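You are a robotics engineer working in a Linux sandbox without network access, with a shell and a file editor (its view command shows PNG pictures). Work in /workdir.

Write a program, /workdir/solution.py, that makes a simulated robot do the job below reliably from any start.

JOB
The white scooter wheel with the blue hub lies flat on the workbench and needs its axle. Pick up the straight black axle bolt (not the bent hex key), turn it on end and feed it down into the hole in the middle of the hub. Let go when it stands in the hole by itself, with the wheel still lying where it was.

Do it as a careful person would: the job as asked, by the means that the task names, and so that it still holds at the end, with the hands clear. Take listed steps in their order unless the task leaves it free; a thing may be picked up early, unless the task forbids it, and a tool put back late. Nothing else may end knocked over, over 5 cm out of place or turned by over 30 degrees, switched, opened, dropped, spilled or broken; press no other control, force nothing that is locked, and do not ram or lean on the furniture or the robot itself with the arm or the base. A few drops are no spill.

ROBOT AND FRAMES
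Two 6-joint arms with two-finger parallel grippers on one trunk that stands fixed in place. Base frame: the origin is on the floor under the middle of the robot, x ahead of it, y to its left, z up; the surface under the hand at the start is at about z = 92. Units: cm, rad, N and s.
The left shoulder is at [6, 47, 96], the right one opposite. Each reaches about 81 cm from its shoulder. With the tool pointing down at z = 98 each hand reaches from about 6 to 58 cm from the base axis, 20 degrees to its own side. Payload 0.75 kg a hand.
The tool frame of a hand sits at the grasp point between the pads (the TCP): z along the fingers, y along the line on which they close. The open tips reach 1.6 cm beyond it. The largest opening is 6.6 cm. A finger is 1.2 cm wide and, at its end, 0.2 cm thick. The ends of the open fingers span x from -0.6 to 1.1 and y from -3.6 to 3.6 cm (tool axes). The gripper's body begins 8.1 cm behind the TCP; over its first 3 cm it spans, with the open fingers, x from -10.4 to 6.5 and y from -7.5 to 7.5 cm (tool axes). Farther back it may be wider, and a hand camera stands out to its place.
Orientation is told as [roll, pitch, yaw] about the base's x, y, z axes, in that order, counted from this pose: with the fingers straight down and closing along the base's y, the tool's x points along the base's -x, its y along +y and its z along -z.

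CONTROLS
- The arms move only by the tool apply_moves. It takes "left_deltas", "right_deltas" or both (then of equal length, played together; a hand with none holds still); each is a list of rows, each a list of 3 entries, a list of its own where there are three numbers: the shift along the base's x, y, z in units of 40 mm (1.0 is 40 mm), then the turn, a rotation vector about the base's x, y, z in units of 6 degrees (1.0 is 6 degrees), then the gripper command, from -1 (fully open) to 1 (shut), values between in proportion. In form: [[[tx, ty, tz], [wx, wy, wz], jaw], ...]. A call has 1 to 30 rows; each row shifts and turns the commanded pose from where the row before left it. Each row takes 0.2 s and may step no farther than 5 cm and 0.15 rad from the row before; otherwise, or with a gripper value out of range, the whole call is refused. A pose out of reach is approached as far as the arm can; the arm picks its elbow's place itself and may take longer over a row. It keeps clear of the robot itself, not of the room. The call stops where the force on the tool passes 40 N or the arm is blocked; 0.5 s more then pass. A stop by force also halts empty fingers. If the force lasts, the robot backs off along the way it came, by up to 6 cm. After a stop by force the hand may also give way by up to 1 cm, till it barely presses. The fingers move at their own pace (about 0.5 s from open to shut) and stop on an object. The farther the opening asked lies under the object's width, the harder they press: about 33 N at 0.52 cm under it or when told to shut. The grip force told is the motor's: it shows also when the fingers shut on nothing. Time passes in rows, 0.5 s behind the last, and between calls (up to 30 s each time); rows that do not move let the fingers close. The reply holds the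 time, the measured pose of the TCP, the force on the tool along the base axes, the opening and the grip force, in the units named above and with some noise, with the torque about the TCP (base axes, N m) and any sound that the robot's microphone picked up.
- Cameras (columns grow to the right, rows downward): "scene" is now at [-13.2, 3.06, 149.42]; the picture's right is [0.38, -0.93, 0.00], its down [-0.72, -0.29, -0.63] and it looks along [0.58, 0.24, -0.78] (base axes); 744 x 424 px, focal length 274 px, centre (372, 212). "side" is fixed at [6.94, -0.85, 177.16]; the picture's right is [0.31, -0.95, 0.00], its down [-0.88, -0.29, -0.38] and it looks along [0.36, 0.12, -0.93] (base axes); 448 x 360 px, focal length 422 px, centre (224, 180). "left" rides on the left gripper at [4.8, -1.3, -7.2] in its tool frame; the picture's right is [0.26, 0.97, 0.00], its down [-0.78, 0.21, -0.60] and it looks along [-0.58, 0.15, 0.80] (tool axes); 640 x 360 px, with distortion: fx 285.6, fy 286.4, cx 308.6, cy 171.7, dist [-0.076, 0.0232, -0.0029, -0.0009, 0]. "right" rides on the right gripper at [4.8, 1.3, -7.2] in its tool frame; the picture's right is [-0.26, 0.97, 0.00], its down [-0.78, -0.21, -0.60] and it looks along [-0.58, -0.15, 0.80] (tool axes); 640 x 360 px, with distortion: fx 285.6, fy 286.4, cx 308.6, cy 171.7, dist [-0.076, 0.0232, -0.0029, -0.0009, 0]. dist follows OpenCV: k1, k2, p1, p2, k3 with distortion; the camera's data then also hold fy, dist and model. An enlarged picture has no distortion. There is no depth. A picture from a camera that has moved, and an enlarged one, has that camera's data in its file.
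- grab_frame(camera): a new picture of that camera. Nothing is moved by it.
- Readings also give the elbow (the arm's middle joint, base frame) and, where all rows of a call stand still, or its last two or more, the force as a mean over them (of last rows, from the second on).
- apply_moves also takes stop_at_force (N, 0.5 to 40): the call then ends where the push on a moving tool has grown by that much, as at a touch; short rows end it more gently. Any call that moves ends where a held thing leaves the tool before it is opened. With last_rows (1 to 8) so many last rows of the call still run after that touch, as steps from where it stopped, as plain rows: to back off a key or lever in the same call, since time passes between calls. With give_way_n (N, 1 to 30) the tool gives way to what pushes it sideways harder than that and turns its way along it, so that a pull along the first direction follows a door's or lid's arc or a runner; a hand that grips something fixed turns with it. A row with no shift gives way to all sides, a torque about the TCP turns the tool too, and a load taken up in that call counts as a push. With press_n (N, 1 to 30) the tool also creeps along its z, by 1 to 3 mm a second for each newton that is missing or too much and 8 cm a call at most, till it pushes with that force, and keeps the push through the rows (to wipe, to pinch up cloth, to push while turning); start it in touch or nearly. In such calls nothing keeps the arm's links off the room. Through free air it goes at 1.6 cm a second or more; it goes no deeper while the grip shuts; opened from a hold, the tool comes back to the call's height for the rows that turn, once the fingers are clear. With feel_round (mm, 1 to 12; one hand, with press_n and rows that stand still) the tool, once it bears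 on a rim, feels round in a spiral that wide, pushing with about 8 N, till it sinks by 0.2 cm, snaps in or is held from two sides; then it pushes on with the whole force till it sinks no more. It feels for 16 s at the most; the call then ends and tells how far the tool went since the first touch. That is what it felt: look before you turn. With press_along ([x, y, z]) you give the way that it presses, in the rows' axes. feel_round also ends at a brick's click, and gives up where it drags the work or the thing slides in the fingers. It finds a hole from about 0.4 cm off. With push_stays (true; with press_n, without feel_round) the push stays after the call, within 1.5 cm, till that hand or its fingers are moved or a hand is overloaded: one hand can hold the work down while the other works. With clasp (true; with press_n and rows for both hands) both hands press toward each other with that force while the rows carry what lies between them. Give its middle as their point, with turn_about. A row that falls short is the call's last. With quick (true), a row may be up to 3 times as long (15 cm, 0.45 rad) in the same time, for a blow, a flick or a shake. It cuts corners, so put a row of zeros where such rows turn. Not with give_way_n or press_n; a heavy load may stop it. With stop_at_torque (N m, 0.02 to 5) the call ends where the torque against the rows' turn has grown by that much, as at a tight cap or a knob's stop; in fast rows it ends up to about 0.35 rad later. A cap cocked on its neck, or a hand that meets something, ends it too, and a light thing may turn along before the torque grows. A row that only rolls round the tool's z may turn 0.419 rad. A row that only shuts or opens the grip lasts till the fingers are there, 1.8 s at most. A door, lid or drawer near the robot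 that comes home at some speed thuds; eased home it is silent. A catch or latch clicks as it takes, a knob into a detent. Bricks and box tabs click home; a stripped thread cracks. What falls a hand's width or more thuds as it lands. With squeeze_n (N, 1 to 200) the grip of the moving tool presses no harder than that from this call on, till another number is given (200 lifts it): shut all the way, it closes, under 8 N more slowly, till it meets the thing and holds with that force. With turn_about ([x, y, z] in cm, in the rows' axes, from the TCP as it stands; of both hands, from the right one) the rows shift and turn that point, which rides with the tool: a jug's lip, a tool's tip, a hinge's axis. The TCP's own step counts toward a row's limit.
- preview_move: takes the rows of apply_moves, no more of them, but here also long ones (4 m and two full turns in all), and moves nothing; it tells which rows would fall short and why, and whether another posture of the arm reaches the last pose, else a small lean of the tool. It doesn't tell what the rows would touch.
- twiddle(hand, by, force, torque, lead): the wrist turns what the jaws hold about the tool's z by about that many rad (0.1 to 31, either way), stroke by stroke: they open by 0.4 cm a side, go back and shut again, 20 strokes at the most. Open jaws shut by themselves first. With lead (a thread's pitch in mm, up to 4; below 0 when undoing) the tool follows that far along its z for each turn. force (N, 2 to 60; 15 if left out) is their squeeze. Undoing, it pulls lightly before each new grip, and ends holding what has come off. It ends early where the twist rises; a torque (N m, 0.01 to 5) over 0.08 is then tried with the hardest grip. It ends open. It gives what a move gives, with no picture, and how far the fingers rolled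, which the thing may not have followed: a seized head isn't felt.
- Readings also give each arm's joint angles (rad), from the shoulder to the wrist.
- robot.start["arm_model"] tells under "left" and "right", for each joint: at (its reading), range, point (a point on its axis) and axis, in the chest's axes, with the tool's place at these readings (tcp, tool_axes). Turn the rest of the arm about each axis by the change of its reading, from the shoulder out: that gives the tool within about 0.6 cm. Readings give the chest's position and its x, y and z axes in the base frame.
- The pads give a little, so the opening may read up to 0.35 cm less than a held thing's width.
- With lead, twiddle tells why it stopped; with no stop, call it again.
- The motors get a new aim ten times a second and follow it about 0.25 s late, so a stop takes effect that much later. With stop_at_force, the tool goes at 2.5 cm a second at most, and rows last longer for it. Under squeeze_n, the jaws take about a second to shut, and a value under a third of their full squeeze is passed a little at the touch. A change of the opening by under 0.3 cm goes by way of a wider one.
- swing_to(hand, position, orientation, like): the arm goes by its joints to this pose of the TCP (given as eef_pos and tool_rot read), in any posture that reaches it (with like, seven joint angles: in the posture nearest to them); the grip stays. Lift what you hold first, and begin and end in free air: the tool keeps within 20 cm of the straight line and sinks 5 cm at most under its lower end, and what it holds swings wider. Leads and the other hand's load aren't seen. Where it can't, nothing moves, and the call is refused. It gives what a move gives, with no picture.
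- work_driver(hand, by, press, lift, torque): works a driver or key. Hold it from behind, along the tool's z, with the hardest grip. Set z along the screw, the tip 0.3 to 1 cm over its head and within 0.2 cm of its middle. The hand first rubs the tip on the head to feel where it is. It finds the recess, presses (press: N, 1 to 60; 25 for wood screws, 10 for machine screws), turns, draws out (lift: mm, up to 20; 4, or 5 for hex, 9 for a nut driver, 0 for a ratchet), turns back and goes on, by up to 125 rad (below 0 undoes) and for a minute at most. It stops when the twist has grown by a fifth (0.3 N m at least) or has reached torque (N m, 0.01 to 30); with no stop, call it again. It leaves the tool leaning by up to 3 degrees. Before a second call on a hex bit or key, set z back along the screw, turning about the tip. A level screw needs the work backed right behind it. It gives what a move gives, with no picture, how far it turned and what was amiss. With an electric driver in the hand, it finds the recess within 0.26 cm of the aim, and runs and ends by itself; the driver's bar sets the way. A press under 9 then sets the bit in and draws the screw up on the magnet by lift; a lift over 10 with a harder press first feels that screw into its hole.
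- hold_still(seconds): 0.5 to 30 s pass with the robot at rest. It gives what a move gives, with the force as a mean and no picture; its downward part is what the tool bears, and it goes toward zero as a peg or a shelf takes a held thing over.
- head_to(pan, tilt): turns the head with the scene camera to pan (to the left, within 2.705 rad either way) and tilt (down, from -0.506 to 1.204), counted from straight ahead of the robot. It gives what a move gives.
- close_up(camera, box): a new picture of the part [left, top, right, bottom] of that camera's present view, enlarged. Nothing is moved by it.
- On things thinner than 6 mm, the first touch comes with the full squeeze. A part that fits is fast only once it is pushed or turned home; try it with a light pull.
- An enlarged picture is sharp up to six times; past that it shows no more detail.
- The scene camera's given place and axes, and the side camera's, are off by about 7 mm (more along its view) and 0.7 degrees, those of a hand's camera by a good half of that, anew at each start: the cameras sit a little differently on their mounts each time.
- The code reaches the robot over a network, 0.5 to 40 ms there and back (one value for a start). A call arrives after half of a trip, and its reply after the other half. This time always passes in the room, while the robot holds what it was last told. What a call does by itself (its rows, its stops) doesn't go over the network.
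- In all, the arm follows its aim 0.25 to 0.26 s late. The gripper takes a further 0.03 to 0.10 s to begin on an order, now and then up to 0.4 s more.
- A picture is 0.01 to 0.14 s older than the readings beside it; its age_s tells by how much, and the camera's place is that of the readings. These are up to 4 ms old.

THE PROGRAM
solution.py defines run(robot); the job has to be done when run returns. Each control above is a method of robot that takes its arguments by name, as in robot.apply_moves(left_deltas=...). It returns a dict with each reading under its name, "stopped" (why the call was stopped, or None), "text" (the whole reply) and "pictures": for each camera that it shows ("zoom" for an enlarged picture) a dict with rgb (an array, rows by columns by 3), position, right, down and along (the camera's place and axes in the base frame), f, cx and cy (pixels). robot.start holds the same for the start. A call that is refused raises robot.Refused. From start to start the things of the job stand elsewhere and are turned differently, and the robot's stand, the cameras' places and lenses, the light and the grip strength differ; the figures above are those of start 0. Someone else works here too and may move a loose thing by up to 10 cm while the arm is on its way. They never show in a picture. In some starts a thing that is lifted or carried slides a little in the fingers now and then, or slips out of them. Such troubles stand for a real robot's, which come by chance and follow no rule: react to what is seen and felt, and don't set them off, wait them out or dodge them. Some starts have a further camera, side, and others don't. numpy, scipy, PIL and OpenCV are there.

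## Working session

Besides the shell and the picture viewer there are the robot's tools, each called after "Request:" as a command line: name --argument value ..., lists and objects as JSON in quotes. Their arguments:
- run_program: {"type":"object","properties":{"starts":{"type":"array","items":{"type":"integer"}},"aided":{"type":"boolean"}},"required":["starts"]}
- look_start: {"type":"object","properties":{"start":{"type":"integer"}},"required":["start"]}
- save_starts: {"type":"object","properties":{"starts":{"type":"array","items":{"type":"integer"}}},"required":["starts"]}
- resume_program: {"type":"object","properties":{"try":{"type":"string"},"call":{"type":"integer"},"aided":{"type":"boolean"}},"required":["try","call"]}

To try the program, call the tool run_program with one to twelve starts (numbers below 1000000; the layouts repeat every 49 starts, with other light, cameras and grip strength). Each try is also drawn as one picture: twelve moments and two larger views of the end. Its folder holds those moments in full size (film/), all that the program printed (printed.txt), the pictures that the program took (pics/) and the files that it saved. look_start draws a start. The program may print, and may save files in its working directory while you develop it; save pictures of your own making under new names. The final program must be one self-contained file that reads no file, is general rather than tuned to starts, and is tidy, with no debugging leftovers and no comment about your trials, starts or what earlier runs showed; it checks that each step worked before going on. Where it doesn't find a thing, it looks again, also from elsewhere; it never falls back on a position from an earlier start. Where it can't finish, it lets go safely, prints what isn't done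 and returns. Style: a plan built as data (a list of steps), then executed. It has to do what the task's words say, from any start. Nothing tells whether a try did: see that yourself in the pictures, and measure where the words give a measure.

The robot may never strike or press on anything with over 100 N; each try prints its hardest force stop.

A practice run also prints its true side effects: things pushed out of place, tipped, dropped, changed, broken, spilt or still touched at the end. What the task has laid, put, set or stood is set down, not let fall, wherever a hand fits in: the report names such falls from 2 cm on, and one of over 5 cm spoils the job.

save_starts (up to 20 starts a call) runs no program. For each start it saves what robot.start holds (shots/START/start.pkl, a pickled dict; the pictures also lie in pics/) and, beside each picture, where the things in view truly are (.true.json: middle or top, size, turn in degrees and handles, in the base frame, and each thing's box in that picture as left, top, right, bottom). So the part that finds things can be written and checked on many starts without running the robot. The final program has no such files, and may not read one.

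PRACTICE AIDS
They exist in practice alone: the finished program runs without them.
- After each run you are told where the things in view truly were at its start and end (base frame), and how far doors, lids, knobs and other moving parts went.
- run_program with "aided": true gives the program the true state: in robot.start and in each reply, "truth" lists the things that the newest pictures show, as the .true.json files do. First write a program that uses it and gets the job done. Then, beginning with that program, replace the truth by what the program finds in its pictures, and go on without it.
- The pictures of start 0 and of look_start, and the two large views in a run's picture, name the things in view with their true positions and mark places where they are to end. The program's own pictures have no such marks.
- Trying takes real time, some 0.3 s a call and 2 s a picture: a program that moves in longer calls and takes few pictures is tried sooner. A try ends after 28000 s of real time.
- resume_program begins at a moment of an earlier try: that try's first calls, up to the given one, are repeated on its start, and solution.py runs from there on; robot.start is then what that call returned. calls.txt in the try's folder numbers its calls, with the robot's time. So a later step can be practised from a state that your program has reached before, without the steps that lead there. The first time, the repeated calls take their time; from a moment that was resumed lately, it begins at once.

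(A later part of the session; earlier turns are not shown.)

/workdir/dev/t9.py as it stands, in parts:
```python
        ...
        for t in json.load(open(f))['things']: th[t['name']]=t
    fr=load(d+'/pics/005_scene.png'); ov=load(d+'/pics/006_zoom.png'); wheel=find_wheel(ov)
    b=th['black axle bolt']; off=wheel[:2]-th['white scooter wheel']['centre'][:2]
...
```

```bash
cd /workdir && cat dev/p1_head.py dev/p2_vision.py
```

```text
"""Stand the black axle bolt in the hub of the scooter wheel.

The bolt is gripped at a slant, so that the wrist can turn it on end with the
hand still clear of the bench. If no arm can grip it like that where it lies,
it is first laid down again at a better place. The head camera and the camera
of the free hand then guide it into the hole, measured against the wheel's rim.

Lengths are in cm, angles in rad, all in the robot's base frame.
"""
from collections import namedtuple
from contextlib import suppress
from itertools import product

import cv2
import numpy as np
from scipy import ndimage
from scipy.optimize import least_squares
from scipy.spatial.transform import Rotation

rad = np.radians
UP = np.array([0.0, 0.0, 1.0])

# The things of the job.
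BENCH = 92.0
WHEEL_R, WHEEL_H = 5.5, 2.4
RIM_R, RIM_H = 3.97, 2.3         # the circle where blue hub and white tyre meet
BOLT_L, SHAFT_L, SHAFT_R, HEAD_R = 6.8, 6.0, 0.4, 0.65
LYING_H = 0.55                   # height of the lying bolt's axis


class Setback(Exception):
    """A step did not have the effect that it should."""


class NoWay(Setback):
    """An arm can't get to a pose."""


def unit(v):
    return v / np.linalg.norm(v, axis=-1, keepdims=True)


def heading(azimuth, pitch=0.0):
    """The direction with this azimuth that points `pitch` below the level."""
    c = np.cos(pitch)
    return np.stack(np.broadcast_arrays(c * np.cos(azimuth), c * np.sin(azimuth), -np.sin(pitch)), -1)


def azimuth_of(v):
    return np.arctan2(v[1], v[0])


def wrap(angle):
    return (angle + np.pi) % (2 * np.pi) - np.pi


def turn(rotvec):
    return Rotation.from_rotvec(rotvec).as_matrix()


def turn_between(a, b):
    """The rotation vector that takes orientation a to orientation b."""
    return Rotation.from_matrix(b @ a.T).as_rotvec()


# --------------------------------------------------------------------- seeing

class View:
    """A picture together with its camera."""

    def __init__(self, picture):
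        self.rgb = np.asarray(picture["rgb"], np.float32)
        self.position = np.array(picture["position"], float)
        self.axes = np.array([picture[k] for k in ("right", "down", "along")], float)
        self.focal = np.array([picture["f"], picture.get("fy", picture["f"])], float)
        self.centre = np.array([picture["cx"], picture["cy"]], float) - 0.5
        self.size = np.array(self.rgb.shape[1::-1])
        if "dist" in picture:
            lens = np.diag([*self.focal, 1.0])
            lens[:2, 2] = self.centre
            self.rgb = cv2.undistort(self.rgb, lens, np.array(picture["dist"], float))
        # Low on black things and their sheen, high on bright or coloured ones, also in shadow.
        smooth = cv2.GaussianBlur(self.rgb, (0, 0), 0.8)
        self.shade = np.log(smooth.max(2) - 0.75 * smooth.min(2) + 6)

    def project(self, points):
        local = (points - self.position) @ self.axes.T
        return local[..., :2] / local[..., 2:] * self.focal + self.centre

    def rays(self, pixels):
        flat = (pixels - self.centre) / self.focal
        return flat @ self.axes[:2] + self.axes[2]

    def on_level(self, pixels, z):
        rays = self.rays(pixels)
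        return self.position + rays * (z - self.position[2]) / rays[..., 2:]

    def scale_at(self, point):
        """Pixels to the cm."""
        return self.focal[0] / ((point - self.position) @ self.axes[2])


def sample(image, pixels):
    return ndimage.map_coordinates(image, [pixels[..., 1], pixels[..., 0]], order=1, mode="nearest")


def edge_contrast(view, points, outward, margin):
    """How much blacker the picture is inside these outline points than outside, -1 to 1."""
    inside, outside = (sample(view.shade, view.project(points + s * margin * outward)) for s in (-1, 1))
    return np.tanh(1.3 * (outside - inside))


def blobs(mask, min_area):
    """The pixel coordinates of each connected part of a mask."""
    count, labels, stats, _ = cv2.connectedComponentsWithStats(mask.astype(np.uint8))
    for i in range(1, count):
        if stats[i, cv2.CC_STAT_AREA] >= min_area:
            yield np.argwhere(labels == i)[:, ::-1].astype(float)


def circle(centre, radius, height, count=90):
    angles = np.linspace(0, 2 * np.pi, count, endpoint=False)
    return centre + radius * heading(angles) + height * UP


def rim_edge(view, wheel, reach):
    """Pixels near the expected rim where the picture steps from hub to tyre."""
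    ring = view.project(circle(wheel, RIM_R, RIM_H))
    outward = unit(view.project(circle(wheel, RIM_R + 0.1, RIM_H)) - ring)
    scale = view.scale_at(wheel)
    offsets = np.linspace(-reach, reach, 81) * scale
    lines = sample(view.rgb[..., 0], ring[:, None] + offsets[:, None] * outward[:, None])
    width = max(1.0, 1.0 / (offsets[1] - offsets[0]))
    slope = ndimage.gaussian_filter1d(lines, width, axis=1, order=1)
    found = ring + offsets[slope.argmax(1), None] * outward
    margin = max(2.0, 0.1 * scale) * outward
    inside, outside = (sample(view.rgb[..., 0], found + side * margin) for side in (-1, 1))
    blue = sample(view.rgb[..., 2], found - margin)
    return found[(outside > 2 * inside + 20) & (blue > 1.2 * inside)]


def find_wheel(view):
    """Where the middle of the wheel rests on the bench, or None."""
    red, green, blue = np.moveaxis(cv2.GaussianBlur(view.rgb, (0, 0), 0.8), 2, 0)
    hub = cv2.morphologyEx(((blue > 1.4 * red + 8) & (blue > 1.15 * green)).astype(np.uint8),
                           cv2.MORPH_CLOSE, np.ones((3, 3), np.uint8))
    best, most = None, 45
    for pixels in blobs(hub, 40):
        if view.rays(pixels)[:, 2].max() > -0.1:
            continue
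        flat = view.on_level(pixels, BENCH + RIM_H)[:, :2]
        middle, radius = cv2.minEnclosingCircle(flat.astype(np.float32))
        if not 0.7 < radius / RIM_R < 1.4:
            continue
        wheel = np.array([*middle, BENCH])
        edge = rim_edge(view, wheel, 1.2)
        if len(edge) > most:
            flat = view.on_level(edge, BENCH + RIM_H)[:, :2]
            fit = least_squares(lambda c: np.linalg.norm(flat - c[:2], axis=1) - c[2],
                                [*middle, radius], loss="cauchy", f_scale=0.1)
            best, most = np.array([*fit.x[:2], BENCH]), len(edge)
    return best


def register(view, wheel, tilt_doubt):
    """Correct a view's camera pose so that its rim lies level at `wheel`.

    Returns where the wheel lay by the uncorrected view, or None if it isn't seen.
    """
    seen = find_wheel(view)
    if seen is None:
        return None
    rim = wheel + RIM_H * UP
    arm, axes = view.position - seen - RIM_H * UP, view.axes

    def place(change):
        tilt = turn([change[3], change[4], 0.0])
        view.position, view.axes = rim + tilt @ arm + change[:3], axes @ tilt.T

    def misfit(change, edge):
        place(change)
        off = np.linalg.norm(view.on_level(edge, rim[2]) - rim, axis=1) - RIM_R
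        return np.append(off / 0.03, change[3:] / tilt_doubt)

    change = np.zeros(5)
    for reach in (0.9, 0.3):
        place(change)
        edge = rim_edge(view, wheel, reach)
        if len(edge) < 40:
            return None
        change = least_squares(misfit, change, args=(edge,), loss="soft_l1", x_scale=[1, 1, 1, .03, .03]).x
    return seen if np.median(np.abs(misfit(change, edge))) < 2 else None


Bolt = namedtuple("Bolt", "tip axis")     # the axis points from the tip to the head

STATIONS = np.concatenate([np.linspace(0.25, SHAFT_L - 0.4, 22), np.linspace(SHAFT_L + 0.2, BOLT_L - 0.15, 4)])
RADII = np.where(STATIONS < SHAFT_L, SHAFT_R, HEAD_R)


def along(bolt, distance):
    return bolt.tip + distance * bolt.axis


def outline_score(view, tips, axes, margin, floor=0.0):
    """How well the picture shows the bolt's outline in each of many poses, up to 1.
    What lies under the height `floor` is taken as hidden, and counts as fair."""
    tips, axes = tips[:, None], axes[:, None]
    sight = unit(tips + BOLT_L / 2 * axes - view.position)
    across = unit(np.cross(axes, sight))
    onward = np.cross(sight, across)
    depth = np.cross(across, axes)
    depth *= np.sign(np.sum(depth * onward, -1, keepdims=True))

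    spine = tips + STATIONS[:, None] * axes
    left, right = (edge_contrast(view, spine + s * RADII[:, None] * across, s * across, margin) for s in (-1, 1))
    sides = np.where(spine[..., 2] > floor, 0.25 * (left + right) + 0.5 * np.minimum(left, right), 0.4)
    arc = np.array([[-0.6], [0.0], [0.6]])
    cap = np.sin(arc) * across + np.cos(arc) * depth
    top = edge_contrast(view, tips + BOLT_L * axes + 0.9 * HEAD_R * cap, onward, margin).mean(1)
    end = edge_contrast(view, tips - 0.85 * SHAFT_R * cap, -onward, margin).mean(1)
    end = np.where(tips[:, 0, 2] > floor, end, 0.4)
    return (sides.sum(1) + 3 * top + 3 * end) / (len(STATIONS) + 6)


def search(score, start, spread, margins, draws=1500):
    """Maximise score(candidates, margin) by drawing again and again round the best ones."""
    random = np.random.default_rng(0)
    best = np.array([start], float)
    cloud = best + random.normal(size=(draws, len(start))) * spread
    for margin in margins:
        cloud = np.vstack([best, cloud])
        scores = score(cloud, margin)
        best = cloud[np.argsort(-scores)[:20]]
        parents, others, thirds = best[(len(best) * random.random((3, 300)) ** 2).astype(int)]
        sizes = 10 ** random.uniform(-2.0, -0.2, (300, 1))
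        cloud = parents + 0.6 * (others - thirds) + sizes * random.normal(size=parents.shape) * spread
    return best[0], scores.max()


def dark_bars(view):
    """Middle and azimuth of each dark streak on the bench of about the bolt's size."""
    scale = view.scale_at(view.on_level(view.size / 2, BENCH))
    size = int(2.2 * scale) | 1
    ground = cv2.morphologyEx(view.shade, cv2.MORPH_CLOSE, cv2.getStructuringElement(cv2.MORPH_ELLIPSE, (size, size)))
    bars = []
    for pixels in blobs(ground - view.shade > 0.6, 1.5 * scale ** 2):
        flat = view.on_level(pixels, BENCH + LYING_H)
        axes = np.linalg.svd(flat - flat.mean(0), full_matrices=False)[2]
        extent = flat @ axes.T
        length, width = np.ptp(extent, axis=0)[:2]
        if 4.5 < length < 10.5 and width < 3.0:
            middle = (extent.min(0) + extent.max(0)) / 2 @ axes
            bars.append((middle, azimuth_of(axes[0])))
    return bars


def fit_lying_bolt(view, middle, azimuth, doubt=0.3, height_doubt=0.01):
    """The lying bolt near this place, either way round, that best explains the picture; and its score."""
    sight = view.position - middle

    def poses(x):
        centres = middle + x[:, :2] @ np.eye(3)[:2] + x[:, 3:] * sight / sight[2]
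        axes = heading(x[:, 2], -0.035)
        return centres - BOLT_L / 2 * axes, axes

    def score(x, margin):
        return outline_score(view, *poses(x), margin) - 0.002 * (x[:, 3] / height_doubt) ** 2

    margins = np.maximum(np.geomspace(0.25, 0.05, 16), max(0.11, 1.0 / view.scale_at(middle)))
    spread = [doubt, doubt, 0.1, height_doubt]
    x, value = max((search(score, [0, 0, azimuth + flip, 0], spread, margins, int(4000 * doubt))
                    for flip in (0, np.pi)), key=lambda result: result[1])
    tips, axes = poses(x[None])
    return Bolt(tips[0], axes[0]), value


def dark_width(view, bolt, start, end):
    """The width of the black band between two stations of the bolt."""
    across = unit(np.cross(bolt.axis, bolt.tip - view.position))
    offsets = np.linspace(-1.2, 1.2, 121)
    spine = along(bolt, np.linspace(start, end, 12)[:, None, None])
    profile = sample(view.shade, view.project(spine + offsets[:, None] * across)).mean(0)
    dark, light = np.percentile(profile, [15, 85])
    band = offsets[profile < (dark + light) / 2]
    return np.ptp(band) if light - dark > 0.45 else 0.0


def has_bolt_shape(view, bolt):
    """Tells the bolt from the thinner hex key and from other dark streaks."""
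    shaft, head = dark_width(view, bolt, 0.8, 4.8), dark_width(view, bolt, SHAFT_L + 0.2, BOLT_L - 0.2)
    return 0.68 < shaft < 1.15 and shaft + 0.2 < head < 1.8


def fit_upright_bolt(views, guess, doubt, lean_doubt):
    """The bolt near this guess that best explains two registered views; and its score in each."""
    def poses(x):
        axes = unit(guess.axis + x[:, 3:] @ np.eye(3)[:2])
        return along(guess, BOLT_L / 2) + x[:, :3] - BOLT_L / 2 * axes, axes

    def scores(x, margin):
        return np.array([outline_score(view, *poses(x), margin, BENCH + WHEEL_H - 0.2) for view in views])

    spread = np.array([doubt] * 3 + [lean_doubt] * 2)
    margins = np.maximum(np.geomspace(0.3, 0.03, 30), 0.08)
    x, _ = search(lambda x, margin: scores(x, margin).mean(0) - 0.002 * np.sum((x / spread) ** 2, 1),
                  np.zeros(5), spread, margins, 8000)
    tips, axes = poses(x[None])
    return Bolt(tips[0], axes[0]), scores(x[None], 0.11)[:, 0]


# Edges of an open finger as its hand's camera sees them: from, to, outward (tool axes, +y finger).
FINGER_EDGES = np.array([[(0.71, 3.3, 1.6), (-0.17, 3.3, 1.6), (0.0, -0.7, 0.7)],
                         [(-0.17, 3.3, 1.6), (-0.58, 3.3, -0.6), (-0.7, -0.7, 0.0)],
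                         [(0.71, 3.65, 1.6), (1.11, 3.89, 0.2), (0.7, 0.5, 0.5)]])


def centre_on_fingers(view, pose):
    """Correct a hand camera's place so that the open fingers show where they are."""
    edges = np.concatenate([FINGER_EDGES, FINGER_EDGES * [1, -1, 1]]) @ pose.axes.T
    share = np.linspace(0.12, 0.88, 6)[:, None, None]
    points = pose.place + ((1 - share) * edges[:, 0] + share * edges[:, 1]).reshape(-1, 3)
    outward = np.tile(edges[:, 2], (len(share), 1))
    offset, value = search(lambda x, margin: edge_contrast(view, points + x[:, None], outward, margin).mean(1),
                           np.zeros(3), 0.5, np.geomspace(0.25, 0.06, 14), 3000)
    if value > 0.4:
        view.position = view.position - offset


class BenchMap:
    """How far each place on the bench is from its edges and from things lying on it."""
    CORNER, CELL, CELLS = np.array([15.0, -55.0]), 0.5, (130, 220)

    def __init__(self, view, wheel, bolt):
        places = np.stack([*(np.indices(self.CELLS) * self.CELL + self.CORNER[:, None, None]),
                           np.full(self.CELLS, BENCH)], -1)
        pixels = view.project(places)
        in_view = np.all((pixels > 0) & (pixels < view.size - 1), -1)
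        colour = np.log(np.stack([sample(view.rgb[..., c], pixels) for c in range(3)], -1) + 10)
        colour = cv2.GaussianBlur(colour, (0, 0), 0.8)
        from_wheel = np.linalg.norm(places - wheel, axis=-1)
        off = colour - np.median(colour[in_view & (from_wheel < 25)], 0)
        light = off.mean(-1)
        bare = in_view & (np.abs(off - light[..., None]).max(-1) < 0.17)
        bare &= (light > -0.55) & (np.abs(light - ndimage.median_filter(light, 31)) < 0.25)
        if bolt is not None:
            station = np.clip((places - bolt.tip) @ bolt.axis, 0, BOLT_L)
            bare |= np.linalg.norm((places - along(bolt, station[..., None]))[..., :2], axis=-1) < 2.0
        bare = ~ndimage.binary_opening(~bare, np.ones((2, 2))) & (from_wheel > WHEEL_R)
        self.distance = ndimage.distance_transform_edt(np.pad(bare, 1))[1:-1, 1:-1] * self.CELL

    def room(self, points):
        """The least free distance round these points."""
        cells = (np.atleast_2d(points)[:, :2] - self.CORNER) / self.CELL
        return sample(self.distance, cells[:, ::-1]).min()
```

```bash
cd /workdir && cat dev/p3_arm.py dev/p4_plan.py
```

```text
# --------------------------------------------------------------------- moving

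Pose = namedtuple("Pose", "place axes")

PLAY = np.array([3, 36, 14, 5, 8, 3]) / 1000      # how far each joint's command turns before the joint follows
OPEN, SHUT = 6.6, 0.0


def tool_axes(azimuth, pitch, roll=0.0):
    """Fingers toward `azimuth`, `pitch` below the level, the hand's camera under them."""
    return Rotation.from_euler("ZXY", [azimuth, roll, np.pi / 2 + pitch]).as_matrix()


def tool_angles(axes):
    azimuth, roll, tip = Rotation.from_matrix(axes).as_euler("ZXY")
    return np.array([azimuth, tip % (2 * np.pi) - np.pi / 2, roll])


def shifted(pose, shift):
    return Pose(pose.place + shift, pose.axes)


class Arm:
    """One arm: its kinematics, and moves that make up for the friction in its joints."""

    def __init__(self, robot, name):
        self.robot, self.name = robot, name
        model = robot.start["arm_model"][name]
        points = np.array(model["point"]) + robot.start["chest position"]
        tcp = np.array(model["tcp"]) + robot.start["chest position"]
        self.side = model["axis"][0][2]
        self.shoulder = points[1]
        self.upper, self.fore, self.hand = np.linalg.norm(np.diff([*points[[1, 3, 5]], tcp], axis=0), axis=1)
        upper = points[3] - points[1]
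        self.crook = np.arctan2(upper @ heading(self.side * model["at"][0]), upper[2]) - model["at"][1]
        self.limits = np.delete(model["range"], 2, 0)
        self.limits[2, 0] = self.crook + 0.15      # short of a stretched elbow
        self.limits[4, 0] = 0.12                   # short of a straight wrist
        self.read(robot.start)
        self.aim, self.slack, self.opening = self.pose, np.zeros(6), OPEN
        camera = View(robot.start["pictures"][name]).position
        self.camera = (camera - self.pose.place) @ self.pose.axes

    def read(self, reply):
        axes = Rotation.from_euler("xyz", reply[self.name + "_tool_rot"]).as_matrix() @ np.diag([-1.0, 1, -1])
        self.pose = Pose(np.array(reply[self.name + "_eef_pos"], float), axes)
        self.width = reply[self.name + "_gripper_width"]

    def forward(self, q):
        waist = turn(self.side * q[0] * UP)
        forearm = waist @ turn([0, q[1] + q[2], 0])
        axes = forearm @ Rotation.from_euler("ZYZ", [self.side * q[3], q[4], self.side * q[5]]).as_matrix()
        elbow = self.shoulder + self.upper * (waist @ turn([0, q[1] + self.crook, 0]))[:, 2]
        return Pose(elbow + self.fore * forearm[:, 2] + self.hand * axes[:, 2], axes)

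    def wrist(self, pose):
        return pose.place - self.hand * pose.axes[:, 2] - self.shoulder

    def joints(self, pose):
        wrist = self.wrist(pose)
        span = np.linalg.norm(wrist)
        first, second = (np.arccos(min(1.0, (a * a + span * span - b * b) / (2 * a * span)))
                         for a, b in ((self.upper, self.fore), (self.fore, self.upper)))
        waist, slope = azimuth_of(wrist), np.arccos(wrist[2] / span)
        shoulder = slope - first - self.crook
        forearm = np.array([heading(waist, slope + second), heading(waist + np.pi / 2),
                            heading(waist, slope + second - np.pi / 2)])
        m = forearm @ pose.axes
        return np.array([self.side * waist, shoulder, slope + second - shoulder,
                         self.side * np.arctan2(m[1, 2], m[0, 2]), np.arccos(np.clip(m[2, 2], -1, 1)),
                         self.side * np.arctan2(m[2, 1], -m[2, 0])])

    def leeway(self, *poses):
        """How much the arm has to spare at the worst of these poses: 1 is plenty, under 0 too little."""
        spare = 1.0
        for pose in poses:
            q = self.joints(pose)
            reach = self.upper + self.fore - np.linalg.norm(self.wrist(pose))
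            room = min(np.min(q - self.limits[:, 0]), np.min(self.limits[:, 1] - q))
            spare = min(spare, (reach - 0.4) / 4.0, (room - 0.04) / 0.35)
        return spare

    def drawn_in(self, pose):
        """This pose, drawn back toward the shoulder as far as the reach needs it."""
        wrist = self.wrist(pose)
        excess = np.hypot(*wrist[:2]) - np.sqrt((self.upper + self.fore - 0.8) ** 2 - wrist[2] ** 2)
        return shifted(pose, -max(0.0, excess) * heading(azimuth_of(wrist)))

    def route(self, start, goal):
        """Joint angles along an even way between two poses, or None if the arm can't go it."""
        first, last = tool_angles(start.axes), tool_angles(goal.axes)
        swing = wrap(last[0] - first[0])
        wrists = self.wrist(start), self.wrist(goal)
        for swing in (swing, swing - np.sign(swing) * 2 * np.pi):
            last[0] = first[0] + swing
            count = int(max(np.linalg.norm(goal.place - start.place) / 2.5, np.abs(last - first).max() / 0.1)) + 1
            path = [self.joints(start)]
            for share in np.arange(1, count + 1) / count:
                axes = tool_axes(*(first + share * (last - first)))
                place = self.shoulder + wrists[0] + share * (wrists[1] - wrists[0]) + self.hand * axes[:, 2]
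                place[2] = start.place[2] + share * (goal.place[2] - start.place[2])
                path.append(self.joints(Pose(place, axes)))
            path = np.array(path)
            within = np.all((path[1:] > self.limits[:, 0]) & (path[1:] < self.limits[:, 1]))
            if within and np.abs(np.diff(path, axis=0)).max() < 0.7:
                return path[1:]
        return None

    def send(self, aims):
        """Command these poses, one after the other."""
        rows, jaw = [], float(np.clip(1 - 2 * self.opening / OPEN, -1, 1))
        for aim in aims:
            shift, twist = aim.place - self.aim.place, turn_between(self.aim.axes, aim.axes)
            count = int(max(np.linalg.norm(shift) / 4.0, np.linalg.norm(twist) / 0.14)) + 1
            rows += [[(shift / count / 4.0).tolist(), (twist / count / rad(6)).tolist(), jaw]] * count
            self.aim = aim
        for first in range(0, len(rows), 30):
            reply = self.robot.apply_moves(**{self.name + "_deltas": rows[first:first + 30]})
            self.read(reply)
            if reply["stopped"] or "out of reach" in reply["text"]:
                self.aim, self.slack = self.pose, np.zeros(6)
                raise Setback(f"the {self.name} arm's move ended early: {reply['stopped'] or 'out of reach'}")

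    def follow(self, path):
        """Go through these joint angles, leading each joint by its play and its present offset."""
        before = self.joints(self.pose)
        offset = self.joints(self.aim) - before - self.slack
        aims = []
        for q in path:
            self.slack = np.where(np.abs(q - before) > 0.002, np.sign(q - before) * PLAY / 2, self.slack)
            aims.append(self.forward(np.clip(q + offset + self.slack, *self.limits.T)))
            before = q
        self.send(aims)

    def go(self, goal, within=0.6):
        """Move to a pose and correct until the readings agree with it."""
        path = self.route(self.pose, goal)
        if path is None:
            raise NoWay(f"the {self.name} arm has no way to its next pose")
        self.follow(path)
        for _ in range(4):
            miss = (goal.place - self.pose.place) * [1, 1, 0.6]
            if max(np.linalg.norm(miss), 8 * np.linalg.norm(turn_between(self.pose.axes, goal.axes))) < within:
                break
            self.follow(path[-1:])

    def rise_to(self, height):
        if self.pose.place[2] < height - 0.8:
            self.go(self.drawn_in(shifted(self.pose, (height - self.pose.place[2]) * UP)))

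    def set_opening(self, opening):
        self.opening = opening
        self.send([self.aim] * 3)

    def holds_bolt(self):
        return self.opening == SHUT and 0.3 < self.width < 1.6

    def touch_down(self, pose, beyond):
        """Sink in small steps until something bears the hand, to at most `beyond` cm under the pose."""
        lowest, light, stalls = self.pose.place[2], (self.aim, self.slack), 0.0
        while lowest > pose.place[2] - beyond:
            slack = self.slack
            self.follow([self.joints(Pose(np.append(pose.place[:2], self.pose.place[2] - 0.2), pose.axes))])
            if self.pose.place[2] < lowest - 0.08:
                lowest, light, stalls = self.pose.place[2], (self.aim, self.slack), 0.0
                continue
            # A shoulder or elbow that has just reversed may stall without a touch.
            stalls += 1.0 if np.array_equal(slack[1:3], self.slack[1:3]) else 0.4
            if stalls >= 3:
                aim, self.slack = light
                self.send([aim])
                return


# ------------------------------------------------------------------- planning

# flip: 0 with the hand's camera on the tip's side, pi on the head's; station: cm from the tip;
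# skew: how far the closing fingers turn the bolt on the bench.
Grasp = namedtuple("Grasp", "flip pitch roll skew station")
FEEDING_GRASP = Grasp(0.0, rad(116), 0.0, 0.0, 4.5)      # leans over the head
FEEDING_PITCH = FEEDING_GRASP.pitch - np.pi / 2
FLATTEST = rad(14)                                  # any flatter, and the hand would meet the bench
FINGER_CORNERS = np.array([[-0.17, 0.0, 1.6], [0.71, 0.0, 1.6]])
PINCH = np.array([0.27, 0.0, 1.15])                 # where the bolt's axis passes between the pads
GRASP_OPENING = 2.8
PARK = np.array([26.0, 40.0, 116.0])
CARRY_H = BENCH + 7.0
CLEAR_H = BENCH + 11.0
HOVER_TIP = WHEEL_H + 3.5


def grasp_pose(bolt, grasp):
    """The pose with the pads beside the lying bolt and the fingertips on the bench."""
    axes = tool_axes(azimuth_of(bolt.axis) + grasp.flip + grasp.skew, grasp.pitch, grasp.roll)
    place = along(bolt, grasp.station) - axes @ PINCH
    place[2] = along(bolt, BOLT_L / 2)[2] - LYING_H - (FINGER_CORNERS @ axes[2]).min()
    return Pose(place, axes)


def look_pose(arm, bolt, grasp):
    """A pose over the grasp from which the hand's camera sees the whole bolt."""
    low = grasp_pose(bolt, grasp)
    place = along(bolt, BOLT_L / 2) - low.axes @ [-2.2, 0.0, 5.4]
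    place[2] = low.place[2] + 4.5
    return arm.drawn_in(Pose(place, low.axes))


def lying_bolt(x, y, azimuth):
    axis = heading(azimuth)
    return Bolt(np.array([x, y, BENCH + LYING_H]) - BOLT_L / 2 * axis, axis)


def in_tool(bolt, pose):
    return Bolt((bolt.tip - pose.place) @ pose.axes, bolt.axis @ pose.axes)


def in_base(held, pose):
    return Bolt(pose.place + pose.axes @ held.tip, pose.axes @ held.axis)


def feeding_pose(held, tip, azimuth):
    """The pose that stands the held bolt upright with its tip at `tip`."""
    axes = tool_axes(azimuth, FEEDING_PITCH)
    axes = Rotation.align_vectors([UP], [axes @ held.axis])[0].as_matrix() @ axes
    return Pose(tip - axes @ held.tip, axes)


def grasp_value(arm, bolt, grasp, bench):
    """How good a grasp is, for reach and for room round the hand; under 0 it won't do."""
    low = grasp_pose(bolt, grasp)
    value = arm.leeway(low, shifted(low, 3.0 * UP))
    if value < 0:
        return value
    # The outer faces of the fingers, as far up as the wheel is high.
    fingers = np.array([[x, s * (GRASP_OPENING / 2 + y), z] for s in (-1, 1)
                        for x, y, z in ((0.3, 0.2, 1.6), (-0.8, 0.9, -1.2), (1.6, 0.9, -1.2))])
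    room = bench.room(low.place + fingers @ low.axes.T)
    return value * min(1.0, 0.02 + room / 1.2)


def plan_feeding(arm, wheel, head_place):
    """The best azimuth for this hand over the wheel, side-on to the head camera; and its value."""
    sample_bolt = lying_bolt(0, 0, 0)
    held = in_tool(sample_bolt, grasp_pose(sample_bolt, FEEDING_GRASP))
    options = []
    for offset in rad(np.arange(60, 116, 5)):
        azimuth = azimuth_of(wheel - head_place) + arm.side * offset
        poses = [feeding_pose(held, wheel + height * UP, azimuth) for height in (0, HOVER_TIP)]
        options.append((arm.leeway(*poses) - 0.3 * abs(offset - rad(85)), azimuth))
    return max(options)


def plan_watching(arm, wheel, head_place):
    """A pose whose camera sees the hub between its fingers, across the head camera's line of sight."""
    hub = wheel + WHEEL_H * UP
    sight = unit(hub - head_place)
    gaze = unit(np.array([0.0, 0.0, 1.6]) - arm.camera)
    best, most = None, 0.0
    for offset, pitch, distance in product(rad(np.arange(25, 100, 5)), rad([56, 62]), range(26, 50, 2)):
        axes = tool_axes(azimuth_of(sight) + arm.side * offset, pitch)
        pose = Pose(hub - axes @ (arm.camera + distance * gaze), axes)
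        hand = pose.place - np.outer([0, 10, 20], axes[:, 2]) - hub
        if np.linalg.norm(np.cross(hand, sight), axis=1).min() < 13 or arm.leeway(pose) < 0.3:
            continue
        value = abs(np.sin(azimuth_of(axes @ gaze) - azimuth_of(sight))) / np.sqrt(distance)
        if value > most:
            best, most = pose, value
    return best


def plan_relay(arms, feeder, bolt, bench, failed):
    """An arm, a grasp, and a pose in which to lay the bolt down so that the feeding arm can grip it well."""
    middle = along(bolt, BOLT_L / 2)
    spots = []
    for x, y in product(np.arange(30.0, 60, 3), np.arange(-30.0, 40, 3)):
        if bench.room([x, y]) > 7.5:
            for azimuth in rad(np.arange(0, 360, 20)):
                spot = lying_bolt(x, y, azimuth)
                value = grasp_value(feeder, spot, FEEDING_GRASP, bench)
                effort = 0.02 * np.hypot(x - middle[0], y - middle[1]) + 0.15 * abs(wrap(azimuth - azimuth_of(bolt.axis)))
                if value > 0.3:
                    spots.append((value - effort, spot))
    spots.sort(key=lambda entry: -entry[0])

    grasps = []
    for arm, flip, pitch, roll, skew in product(arms, (0, np.pi), rad([55, 65, 77, 90, 103, 116]),
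                                                rad([0, -10, 10]), rad([0, -20, 20, -40, 40])):
        grasp = Grasp(flip, pitch, roll, skew, 3.7)
        value = grasp_value(arm, bolt, grasp, bench)
        if value > 0 and (arm, grasp) not in failed:
            awkward = 0.4 * abs(pitch - np.pi / 2) + 3 * abs(roll) + 0.8 * abs(skew)
            grasps.append((np.sqrt(value) - awkward, arm, grasp))
    grasps.sort(key=lambda entry: -entry[0])

    best, most = None, -np.inf
    for (grasp_worth, arm, grasp), (spot_worth, spot) in product(grasps, spots):
        if grasp_worth + spot_worth <= most:
            continue
        square = grasp._replace(skew=0.0)
        value = grasp_value(arm, spot, square, bench)
        worth = grasp_worth + spot_worth - 5 * max(0.0, 0.4 - value)
        if value > 0.1 and worth > most and \
                arm.route(look_pose(arm, bolt, grasp), look_pose(arm, spot, square)) is not None:
            best, most = (arm, grasp, grasp_pose(spot, square)), worth
    return best
```

```bash
cd /workdir && cat dev/p5_job.py; cat dev/dbg.py
```

```text
# -------------------------------------------------------------------- the job

Step = namedtuple("Step", "action arguments")
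ATTEMPTS = 10
HEAD_TILT, HAND_TILT = rad(0.7), rad(6)      # how far the cameras' given axes may be off
HEAD_POSES = ((0.0, 0.78), (0.35, 0.85), (-0.35, 0.85))


class Job:
    """What is known of the bench, the steps, and the plans that are made of them."""

    def __init__(self, robot):
        self.robot = robot
        self.arms = [Arm(robot, "left"), Arm(robot, "right")]
        self.frames = {}
        self.wheel = self.bolt = self.bench = None
        self.held = None            # the bolt in the axes of the hand that holds it
        self.gripped_at = None      # that hand's pose as it shut
        self.failed = set()         # (arm, grasp) that proved to be out of reach

    # Looking and checking.

    def frame(self, camera):
        self.frames[camera] = View(self.robot.grab_frame(camera=camera)["pictures"][camera])
        return self.frames[camera]

    def close_up(self, camera, point, radius):
        frame = self.frames[camera]
        half = np.minimum(radius * frame.scale_at(point) * frame.size / frame.size[1], frame.size / 2)
        middle = np.clip(frame.project(point), half, frame.size - half)
        box = [int(round(v)) for v in (*(middle - half), *(middle + half))]
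        return View(self.robot.close_up(camera=camera, box=box)["pictures"]["zoom"])

    def find_lying_bolt(self, overview, closer):
        """The bolt among the dark streaks of a view; closer(point) gives the view that decides."""
        streaks = [fit_lying_bolt(overview, *bar) for bar in dark_bars(overview)
                   if np.linalg.norm(bar[0] - self.wheel) > WHEEL_R - 1
                   and min(np.linalg.norm(bar[0] - arm.shoulder) for arm in self.arms) < 72]
        for guess, _ in sorted(streaks, key=lambda entry: -entry[1])[:5]:
            middle = along(guess, BOLT_L / 2)
            view = closer(middle)
            bolt, value = fit_lying_bolt(view, middle, azimuth_of(guess.axis))
            if value > 0.42 and has_bolt_shape(view, bolt):
                return bolt
        return None

    def look_with_head(self, pan, tilt):
        self.robot.head_to(pan=pan, tilt=tilt)
        frame = self.frame("scene")
        overview = self.close_up("scene", frame.on_level(frame.centre, BENCH), 28.0)
        wheel = find_wheel(overview)
        if wheel is not None:
            self.wheel = wheel
            self.bolt = self.find_lying_bolt(overview, lambda point: self.close_up("scene", point, 7.0))

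    def look_with_hand(self, arm):
        post = plan_watching(arm, self.wheel, self.frames["scene"].position)
        if post is not None:
            self.watch(arm, post)
            view = self.frames[arm.name]
            register(view, self.wheel, HAND_TILT)
            self.bolt = self.find_lying_bolt(view, lambda point: view)
            self.park(arm)

    def views_of_wheel(self, watcher):
        """Close views from the head and the watching hand, both registered on the wheel's rim."""
        views = []
        for camera, tilt_doubt in (("scene", HEAD_TILT), (watcher.name, HAND_TILT)):
            view = self.close_up(camera, self.wheel + 4.5 * UP, 8.5)
            seen = register(view, self.wheel, tilt_doubt)
            if seen is None or (camera == "scene" and np.linalg.norm(seen - self.wheel) > 1.5):
                raise Setback("the wheel is not where it was")
            views.append(view)
        return views

    def measure_held(self, arm, watcher, doubt, lean_doubt):
        """See where the bolt stands over the wheel, and so how it sits in the hand."""
        self.check_held(arm)
        views = self.views_of_wheel(watcher)
        guess = in_base(self.held, arm.pose)
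        for doubts in ((doubt, lean_doubt), (1.5, 0.3)):
            bolt, values = fit_upright_bolt(views, guess, *doubts)
            if values.min() > 0.25:
                self.held = in_tool(bolt, arm.pose)
                return bolt
        raise Setback("the bolt is not to be seen in the hand")

    def is_lined_up(self, bolt, offset, lean):
        return np.linalg.norm((bolt.tip - self.wheel)[:2]) < offset and bolt.axis[2] > np.cos(lean)

    def check_held(self, arm):
        if not arm.holds_bolt():
            raise Setback("the bolt is not between the fingers")

    # Steps.

    def survey(self):
        """Find the wheel and the lying bolt: with the head camera, and failing that with the hands'."""
        self.wheel = self.bolt = None
        for pan, tilt in HEAD_POSES:
            if self.bolt is None:
                self.look_with_head(pan, tilt)
        if self.wheel is None:
            raise Setback("the wheel is not to be seen")
        for arm in self.arms:
            if self.bolt is None:
                self.look_with_hand(arm)
        self.bench = BenchMap(self.frames["scene"], self.wheel, self.bolt)

    def park(self, arm):
        goal = Pose(PARK * [1, -arm.side, 1], tool_axes(0.0, np.pi / 2))
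        if arm.opening == SHUT:
            arm.set_opening(GRASP_OPENING)
        if np.linalg.norm(arm.pose.place - goal.place) > 3:
            arm.rise_to(CLEAR_H)
            arm.opening = OPEN
            arm.go(goal, within=3.0)

    def aim_at_bolt(self, arm, grasp):
        """Bring the hand over the bolt, and find it anew with the hand's camera."""
        for _ in range(4):
            expected = self.bolt
            arm.go(look_pose(arm, expected, grasp))
            view = self.frame(arm.name)
            centre_on_fingers(view, arm.pose)
            self.bolt, value = fit_lying_bolt(view, along(expected, BOLT_L / 2), azimuth_of(expected.axis), 1.4, 0.8)
            if value < 0.42 or self.bolt.axis @ expected.axis < 0.9:
                break
            if np.linalg.norm(self.bolt.tip - expected.tip) < 1.2 and has_bolt_shape(view, self.bolt):
                return
        raise Setback("the bolt is not where it was")

    def grip(self, arm, grasp):
        low = grasp_pose(self.bolt, grasp)
        arm.set_opening(GRASP_OPENING)
        arm.go(shifted(low, 2.0 * UP), within=0.25)
        arm.go(shifted(low, 0.6 * UP), within=0.2)
        arm.touch_down(low, beyond=0.7)
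        arm.set_opening(SHUT)
        self.held, self.gripped_at = in_tool(self.bolt, low), arm.pose
        self.check_held(arm)
        arm.rise_to(CARRY_H)
        self.check_held(arm)

    def pick_up(self, arm, grasp):
        try:
            self.aim_at_bolt(arm, grasp)
            self.grip(arm, grasp)
        except NoWay:
            self.failed.add((arm, grasp))
            raise

    def lay_down(self, arm, pose):
        low = Pose(np.append(pose.place[:2], self.gripped_at.place[2]), pose.axes)
        arm.go(arm.drawn_in(shifted(low, 5.0 * UP)))
        self.check_held(arm)
        arm.go(shifted(low, 1.2 * UP), within=0.3)
        self.set_down(arm)

    def set_down(self, arm):
        """Sink until the bench bears the hand or the bolt, and open."""
        arm.touch_down(Pose(np.append(arm.pose.place[:2], BENCH), arm.pose.axes), beyond=0.0)
        arm.set_opening(GRASP_OPENING)

    def put_back(self, arm):
        arm.rise_to(CLEAR_H)
        arm.go(arm.drawn_in(Pose(np.append(self.gripped_at.place[:2], CLEAR_H), self.gripped_at.axes)))
        self.lay_down(arm, self.gripped_at)

    def find_bolt_again(self, arm):
        self.survey()
        if self.bolt is None or grasp_value(arm, self.bolt, FEEDING_GRASP, self.bench) <= 0:
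            raise Setback("the bolt does not lie where it was laid")

    def turn_on_end(self, arm, azimuth):
        goal = feeding_pose(self.held, self.wheel + HOVER_TIP * UP, azimuth)
        arm.rise_to(goal.place[2])
        self.check_held(arm)
        arm.go(goal)
        self.check_held(arm)

    def watch(self, watcher, pose):
        watcher.go(pose, within=1.0)
        self.frame(watcher.name)

    def line_up(self, arm, watcher, azimuth):
        """Bring the bolt upright, its tip just over the middle of the hole."""
        self.measure_held(arm, watcher, 1.2, 0.12)
        for _ in range(6):
            goal = feeding_pose(self.held, self.wheel + (WHEEL_H + 0.9) * UP, azimuth)
            if tool_angles(goal.axes)[1] < FLATTEST:
                raise Setback("the bolt has turned too far in the fingers")
            arm.go(goal, within=0.12)
            if self.is_lined_up(self.measure_held(arm, watcher, 0.3, 0.04), 0.25, rad(2)):
                return
        raise Setback("the bolt won't come upright over the hole")

    def feed(self, arm, watcher, azimuth):
        """Lower the bolt through the hub until its tip is at the bench."""
        for _ in range(4):
            arm.touch_down(feeding_pose(self.held, self.wheel + 0.15 * UP, azimuth), beyond=0.0)
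            bolt = self.measure_held(arm, watcher, 0.3, 0.03)
            if not self.is_lined_up(bolt, 0.45, rad(5)):
                self.line_up(arm, watcher, azimuth)
            elif bolt.tip[2] < BENCH + 0.4:
                return
        raise Setback("the bolt won't go down into the hole")

    def let_go(self, arm):
        arm.set_opening(1.6)
        arm.set_opening(4.0)
        back = -heading(tool_angles(arm.pose.axes)[0])
        arm.go(shifted(arm.pose, 2.0 * back + 2.0 * UP))
        arm.go(shifted(arm.pose, 4.0 * back + 5.0 * UP))

    def check_standing(self, watcher):
        views = self.views_of_wheel(watcher)
        bolt, values = fit_upright_bolt(views, Bolt(self.wheel, UP), 0.5, 0.35)
        if values.min() < 0.35 or np.linalg.norm(along(bolt, 1.4) - self.wheel - 1.3 * UP) > 1.0:
            raise Setback("the bolt does not stand in the hub")

    # Plans.

    def plan_clearing(self):
        """The steps that empty the hands and take them out of the view."""
        steps = []
        for arm in sorted(self.arms, key=Arm.holds_bolt):
            if arm.holds_bolt():
                steps.append(Step(self.put_back, (arm,)))
            steps.append(Step(self.park, (arm,)))
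        return steps

    def plan_giving_up(self):
        return ([Step(self.set_down, (arm,)) for arm in self.arms if arm.holds_bolt()]
                + [Step(self.park, (arm,)) for arm in self.arms])

    def can_grip_to_feed(self, arm):
        return (self.bolt is not None and (arm, FEEDING_GRASP) not in self.failed
                and grasp_value(arm, self.bolt, FEEDING_GRASP, self.bench) > 0.25)

    def plan_job(self):
        """The steps from the bench as it has just been surveyed to the finished job."""
        head = self.frames["scene"].position
        options = []
        for feeder, watcher in (self.arms, self.arms[::-1]):
            value, azimuth = plan_feeding(feeder, self.wheel, head)
            post = plan_watching(watcher, self.wheel, head)
            if value > 0 and post is not None:
                options.append((value + 0.8 * self.can_grip_to_feed(feeder), feeder, watcher, azimuth, post))
        for _, feeder, watcher, azimuth, post in sorted(options, key=lambda option: -option[0]):
            ending = [Step(self.check_standing, (watcher,)),
                      Step(self.park, (watcher,))]
            if self.bolt is None:
                return [Step(self.watch, (watcher, post))] + ending
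            feeding = [Step(self.pick_up, (feeder, FEEDING_GRASP)),
                       Step(self.turn_on_end, (feeder, azimuth)),
                       Step(self.watch, (watcher, post)),
                       Step(self.line_up, (feeder, watcher, azimuth)),
                       Step(self.feed, (feeder, watcher, azimuth)),
                       Step(self.let_go, (feeder,)),
                       Step(self.park, (feeder,))]
            if self.can_grip_to_feed(feeder):
                return feeding + ending
            relay = plan_relay(self.arms, feeder, self.bolt, self.bench, self.failed)
            if relay is not None:
                arm, grasp, pose = relay
                return [Step(self.pick_up, (arm, grasp)),
                        Step(self.lay_down, (arm, pose)),
                        Step(self.park, (arm,)),
                        Step(self.find_bolt_again, (feeder,))] + feeding + ending
        raise Setback("neither arm can bring the bolt to the wheel")


def execute(plan):
    for step in plan:
        step.action(*step.arguments)


def run(robot):
    job = Job(robot)
    for _ in range(ATTEMPTS):
        try:
            execute(job.plan_clearing() + [Step(job.survey, ())])
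            execute(job.plan_job())
        except (Setback, robot.Refused) as trouble:
            print(f"Setback: {trouble}.")
        else:
            print("Done: the bolt stands in the hub by itself.")
            return
    for make_plan in (job.plan_clearing, job.plan_giving_up):
        with suppress(Setback, robot.Refused):
            execute(make_plan())
    print("Not done: the bolt has not been stood in the hub.")


# ======== development tracing (not part of the final program)
np.set_printoptions(suppress=True, precision=2, linewidth=220)
_R = {}
import builtins as _b
def print(*a):
    s = ' '.join(str(x) for x in a)
    with open('trace.txt', 'a') as f: f.write(s + '\n')
    if s.startswith(('Setb', 'Not ', 'end')): _b.print('t=%s' % _R.get('clock'), s)
def _truth(name):
    for t in _R.get('truth') or []:
        if t['name'] == name: return t
def _tb():
    t = _truth('black axle bolt'); w = _truth('white scooter wheel')
    return (t and (t['centre'], t['yaw'], t['tilt'])), (w and w['centre'])
class _Spy:
    def __init__(s, r): s._r = r; s.start = r.start; s.Refused = r.Refused; s.n = 0
    def __getattr__(s, k):
        f = getattr(s._r, k)
        def g(**kw):
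            r = f(**kw); s.n += 1; _R['n'] = s.n
            if 'truth' in r: _R['truth'] = r['truth']
            if 'clock' in r: _R['clock'] = r['clock']
            if k == 'close_up': _R['zooms'] = _R.get('zooms', 0) + 1
            if k == 'apply_moves':
                _R['reply'] = r
                ex = [l for l in r['text'].split('\n') if not l.startswith(('left_', 'right_', 'chest', 'head', 'clock', 'left joints', 'right joints'))]
                if ex or r['stopped']: print('    !!', s.n, r['stopped'], ex)
            return r
        return g
def _fmt(x):
    if isinstance(x, Arm): return x.name
    if isinstance(x, Grasp): return 'G(%d,%d,%d,%d)' % tuple(np.degrees(x[:4]).round())
    if isinstance(x, Bolt): return 'B(mid %s tip %s az %.1f lean %.1f)' % (along(x, 3.4), x.tip, np.degrees(azimuth_of(-x.axis)), np.degrees(np.arccos(np.clip(x.axis[2], -1, 1))))
    if isinstance(x, Pose): return 'P(%s %s)' % (x.place, np.degrees(tool_angles(x.axes)).round(1))
    if isinstance(x, (tuple, list)): return ' '.join(_fmt(y) for y in x)
    if isinstance(x, float): return '%.2f' % x
    if isinstance(x, View): return 'view'
    return str(x)
def _step(name):
    f = getattr(Job, name)
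    def g(self, *a):
        print('[%s t=%s] %s %s' % (_R.get('n'), _R.get('clock'), name, _fmt(a)))
        return f(self, *a)
    setattr(Job, name, g)
for _n in DBG_STEPS:
    if hasattr(Job, _n): _step(_n)
def _fn(name, show=lambda a: ''):
    f = globals()[name]
    def g(*a):
        r = f(*a)
        if name != 'fit_lying_bolt' or r[1] > 0.4 or len(a) > 3: print('   ', _R.get('n'), name, show(a), '->', _fmt(r), '| true', _tb() if 'bolt' in name else '')
        return r
    globals()[name] = g
_fn('fit_lying_bolt'); _fn('fit_upright_bolt', lambda a: _fmt(a[1])); _fn('register', lambda a: str(a[1])); _fn('dark_width')
import json as _json
_cu = Job.close_up
def _c(self, camera, point, radius):
    v = _cu(self, camera, point, radius); v.zoom = _R['zooms'] - 1; _R['wheel'] = self.wheel; return v
Job.close_up = _c
_fu = fit_upright_bolt
def fit_upright_bolt(views, guess, *d):
    r = _fu(views, guess, *d)
    open('fits.jsonl', 'a').write(_json.dumps(dict(zooms=[v.zoom for v in views], wheel=_R['wheel'].tolist(), guess=[x.tolist() for x in guess], doubts=d, result=[x.tolist() for x in r[0]], truth=_tb())) + '\n')
    return r
_send = Arm.send
def _s(self, aims):
    try: _send(self, aims)
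    finally:
        if DBG_MOVES: print('      .', _R.get('n'), self.name, len(aims), _fmt(self.pose), 'aim-', self.aim.place - self.pose.place, 'w', self.width, 'F', _R['reply'][self.name + '_contact_force'], _tb()[0] if self.opening == SHUT else '')
Arm.send = _s
_go = Arm.go
def _g(self, goal, within=0.6):
    n = _R.get('n', 0); _go(self, goal, within)
    print('     go', self.name, _fmt(goal), 'miss', self.pose.place - goal.place, np.degrees(turn_between(goal.axes, self.pose.axes)).round(1), 'calls', _R.get('n') - n, 'w', self.width)
Arm.go = _g
_run = run
def run(robot):
    _run(_Spy(robot))
    print('end', _R.get('n'), _R.get('clock'), _tb())
```

```bash
cd /workdir && sed -i "s#fr=load(d+'/pics/005_scene.png'); ov=load(d+'/pics/006_zoom.png')#fr=load(sorted(glob.glob(d+'/pics/*_scene.png'))[1]); ov=load(sorted(glob.glob(d+'/pics/*_zoom.png'))[0])#" dev/t9.py && (timeout 500 python3 dev/t9.py 1 120 > /tmp/t9a.txt 2>&1 & timeout 500 python3 dev/t9.py 2 120 > /tmp/t9b.txt 2>&1; wait; cut -c1-330 /tmp/t9a.txt /tmp/t9b.txt)
```

```text
29 [36.3 14.5] -74 wheel [49.8 20.6] [('l', 0, 116, 0, 0)] {'the left arm has no way to its ': 10} Not  0s
22 [ 36.5 -12.9] 19 wheel [50.9  7.6] [('r', 0, 116, 0, 0)] {'the right arm has no way to its': 10} Not  0s
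5 [48.4 -0. ] -160 wheel [48.7 12.2] [('r', 0, 116, 0, 0), ('r', 0, 116, 0, 0), ('r', 0, 116, 0, 0), ('r', 0, 116, 0, 0), ('r', 0, 116, 0, 0)] {'the right arm has no way to its': 10} Not  3s
Counter({'Done': 117, 'setb': 3, 'skew': 3, 'Not ': 3})
28 [ 42.4 -18.8] 75 wheel [52.6 -3.2] [('r', 0, 116, 0, 0)] {'the right arm has no way to its': 10} Not  0s
19 [ 40.1 -22.6] 34 wheel [56.9  1.2] [('r', 0, 116, 0, 0)] {'the right arm has no way to its': 10} Not  0s
11 [ 45.6 -26.7] 17 wheel [51.5 -3.4] [('r', 0, 116, 0, 0)] {'the right arm has no way to its': 10} Not  0s
28 [ 41.6 -20.2] 43 wheel [52.6 -3.2] [('r', 0, 116, 0, 0)] {'the right arm has no way to its': 10} Not  0s
Counter({'Done': 116, 'skew': 7, 'setb': 4, 'Not ': 4})
```

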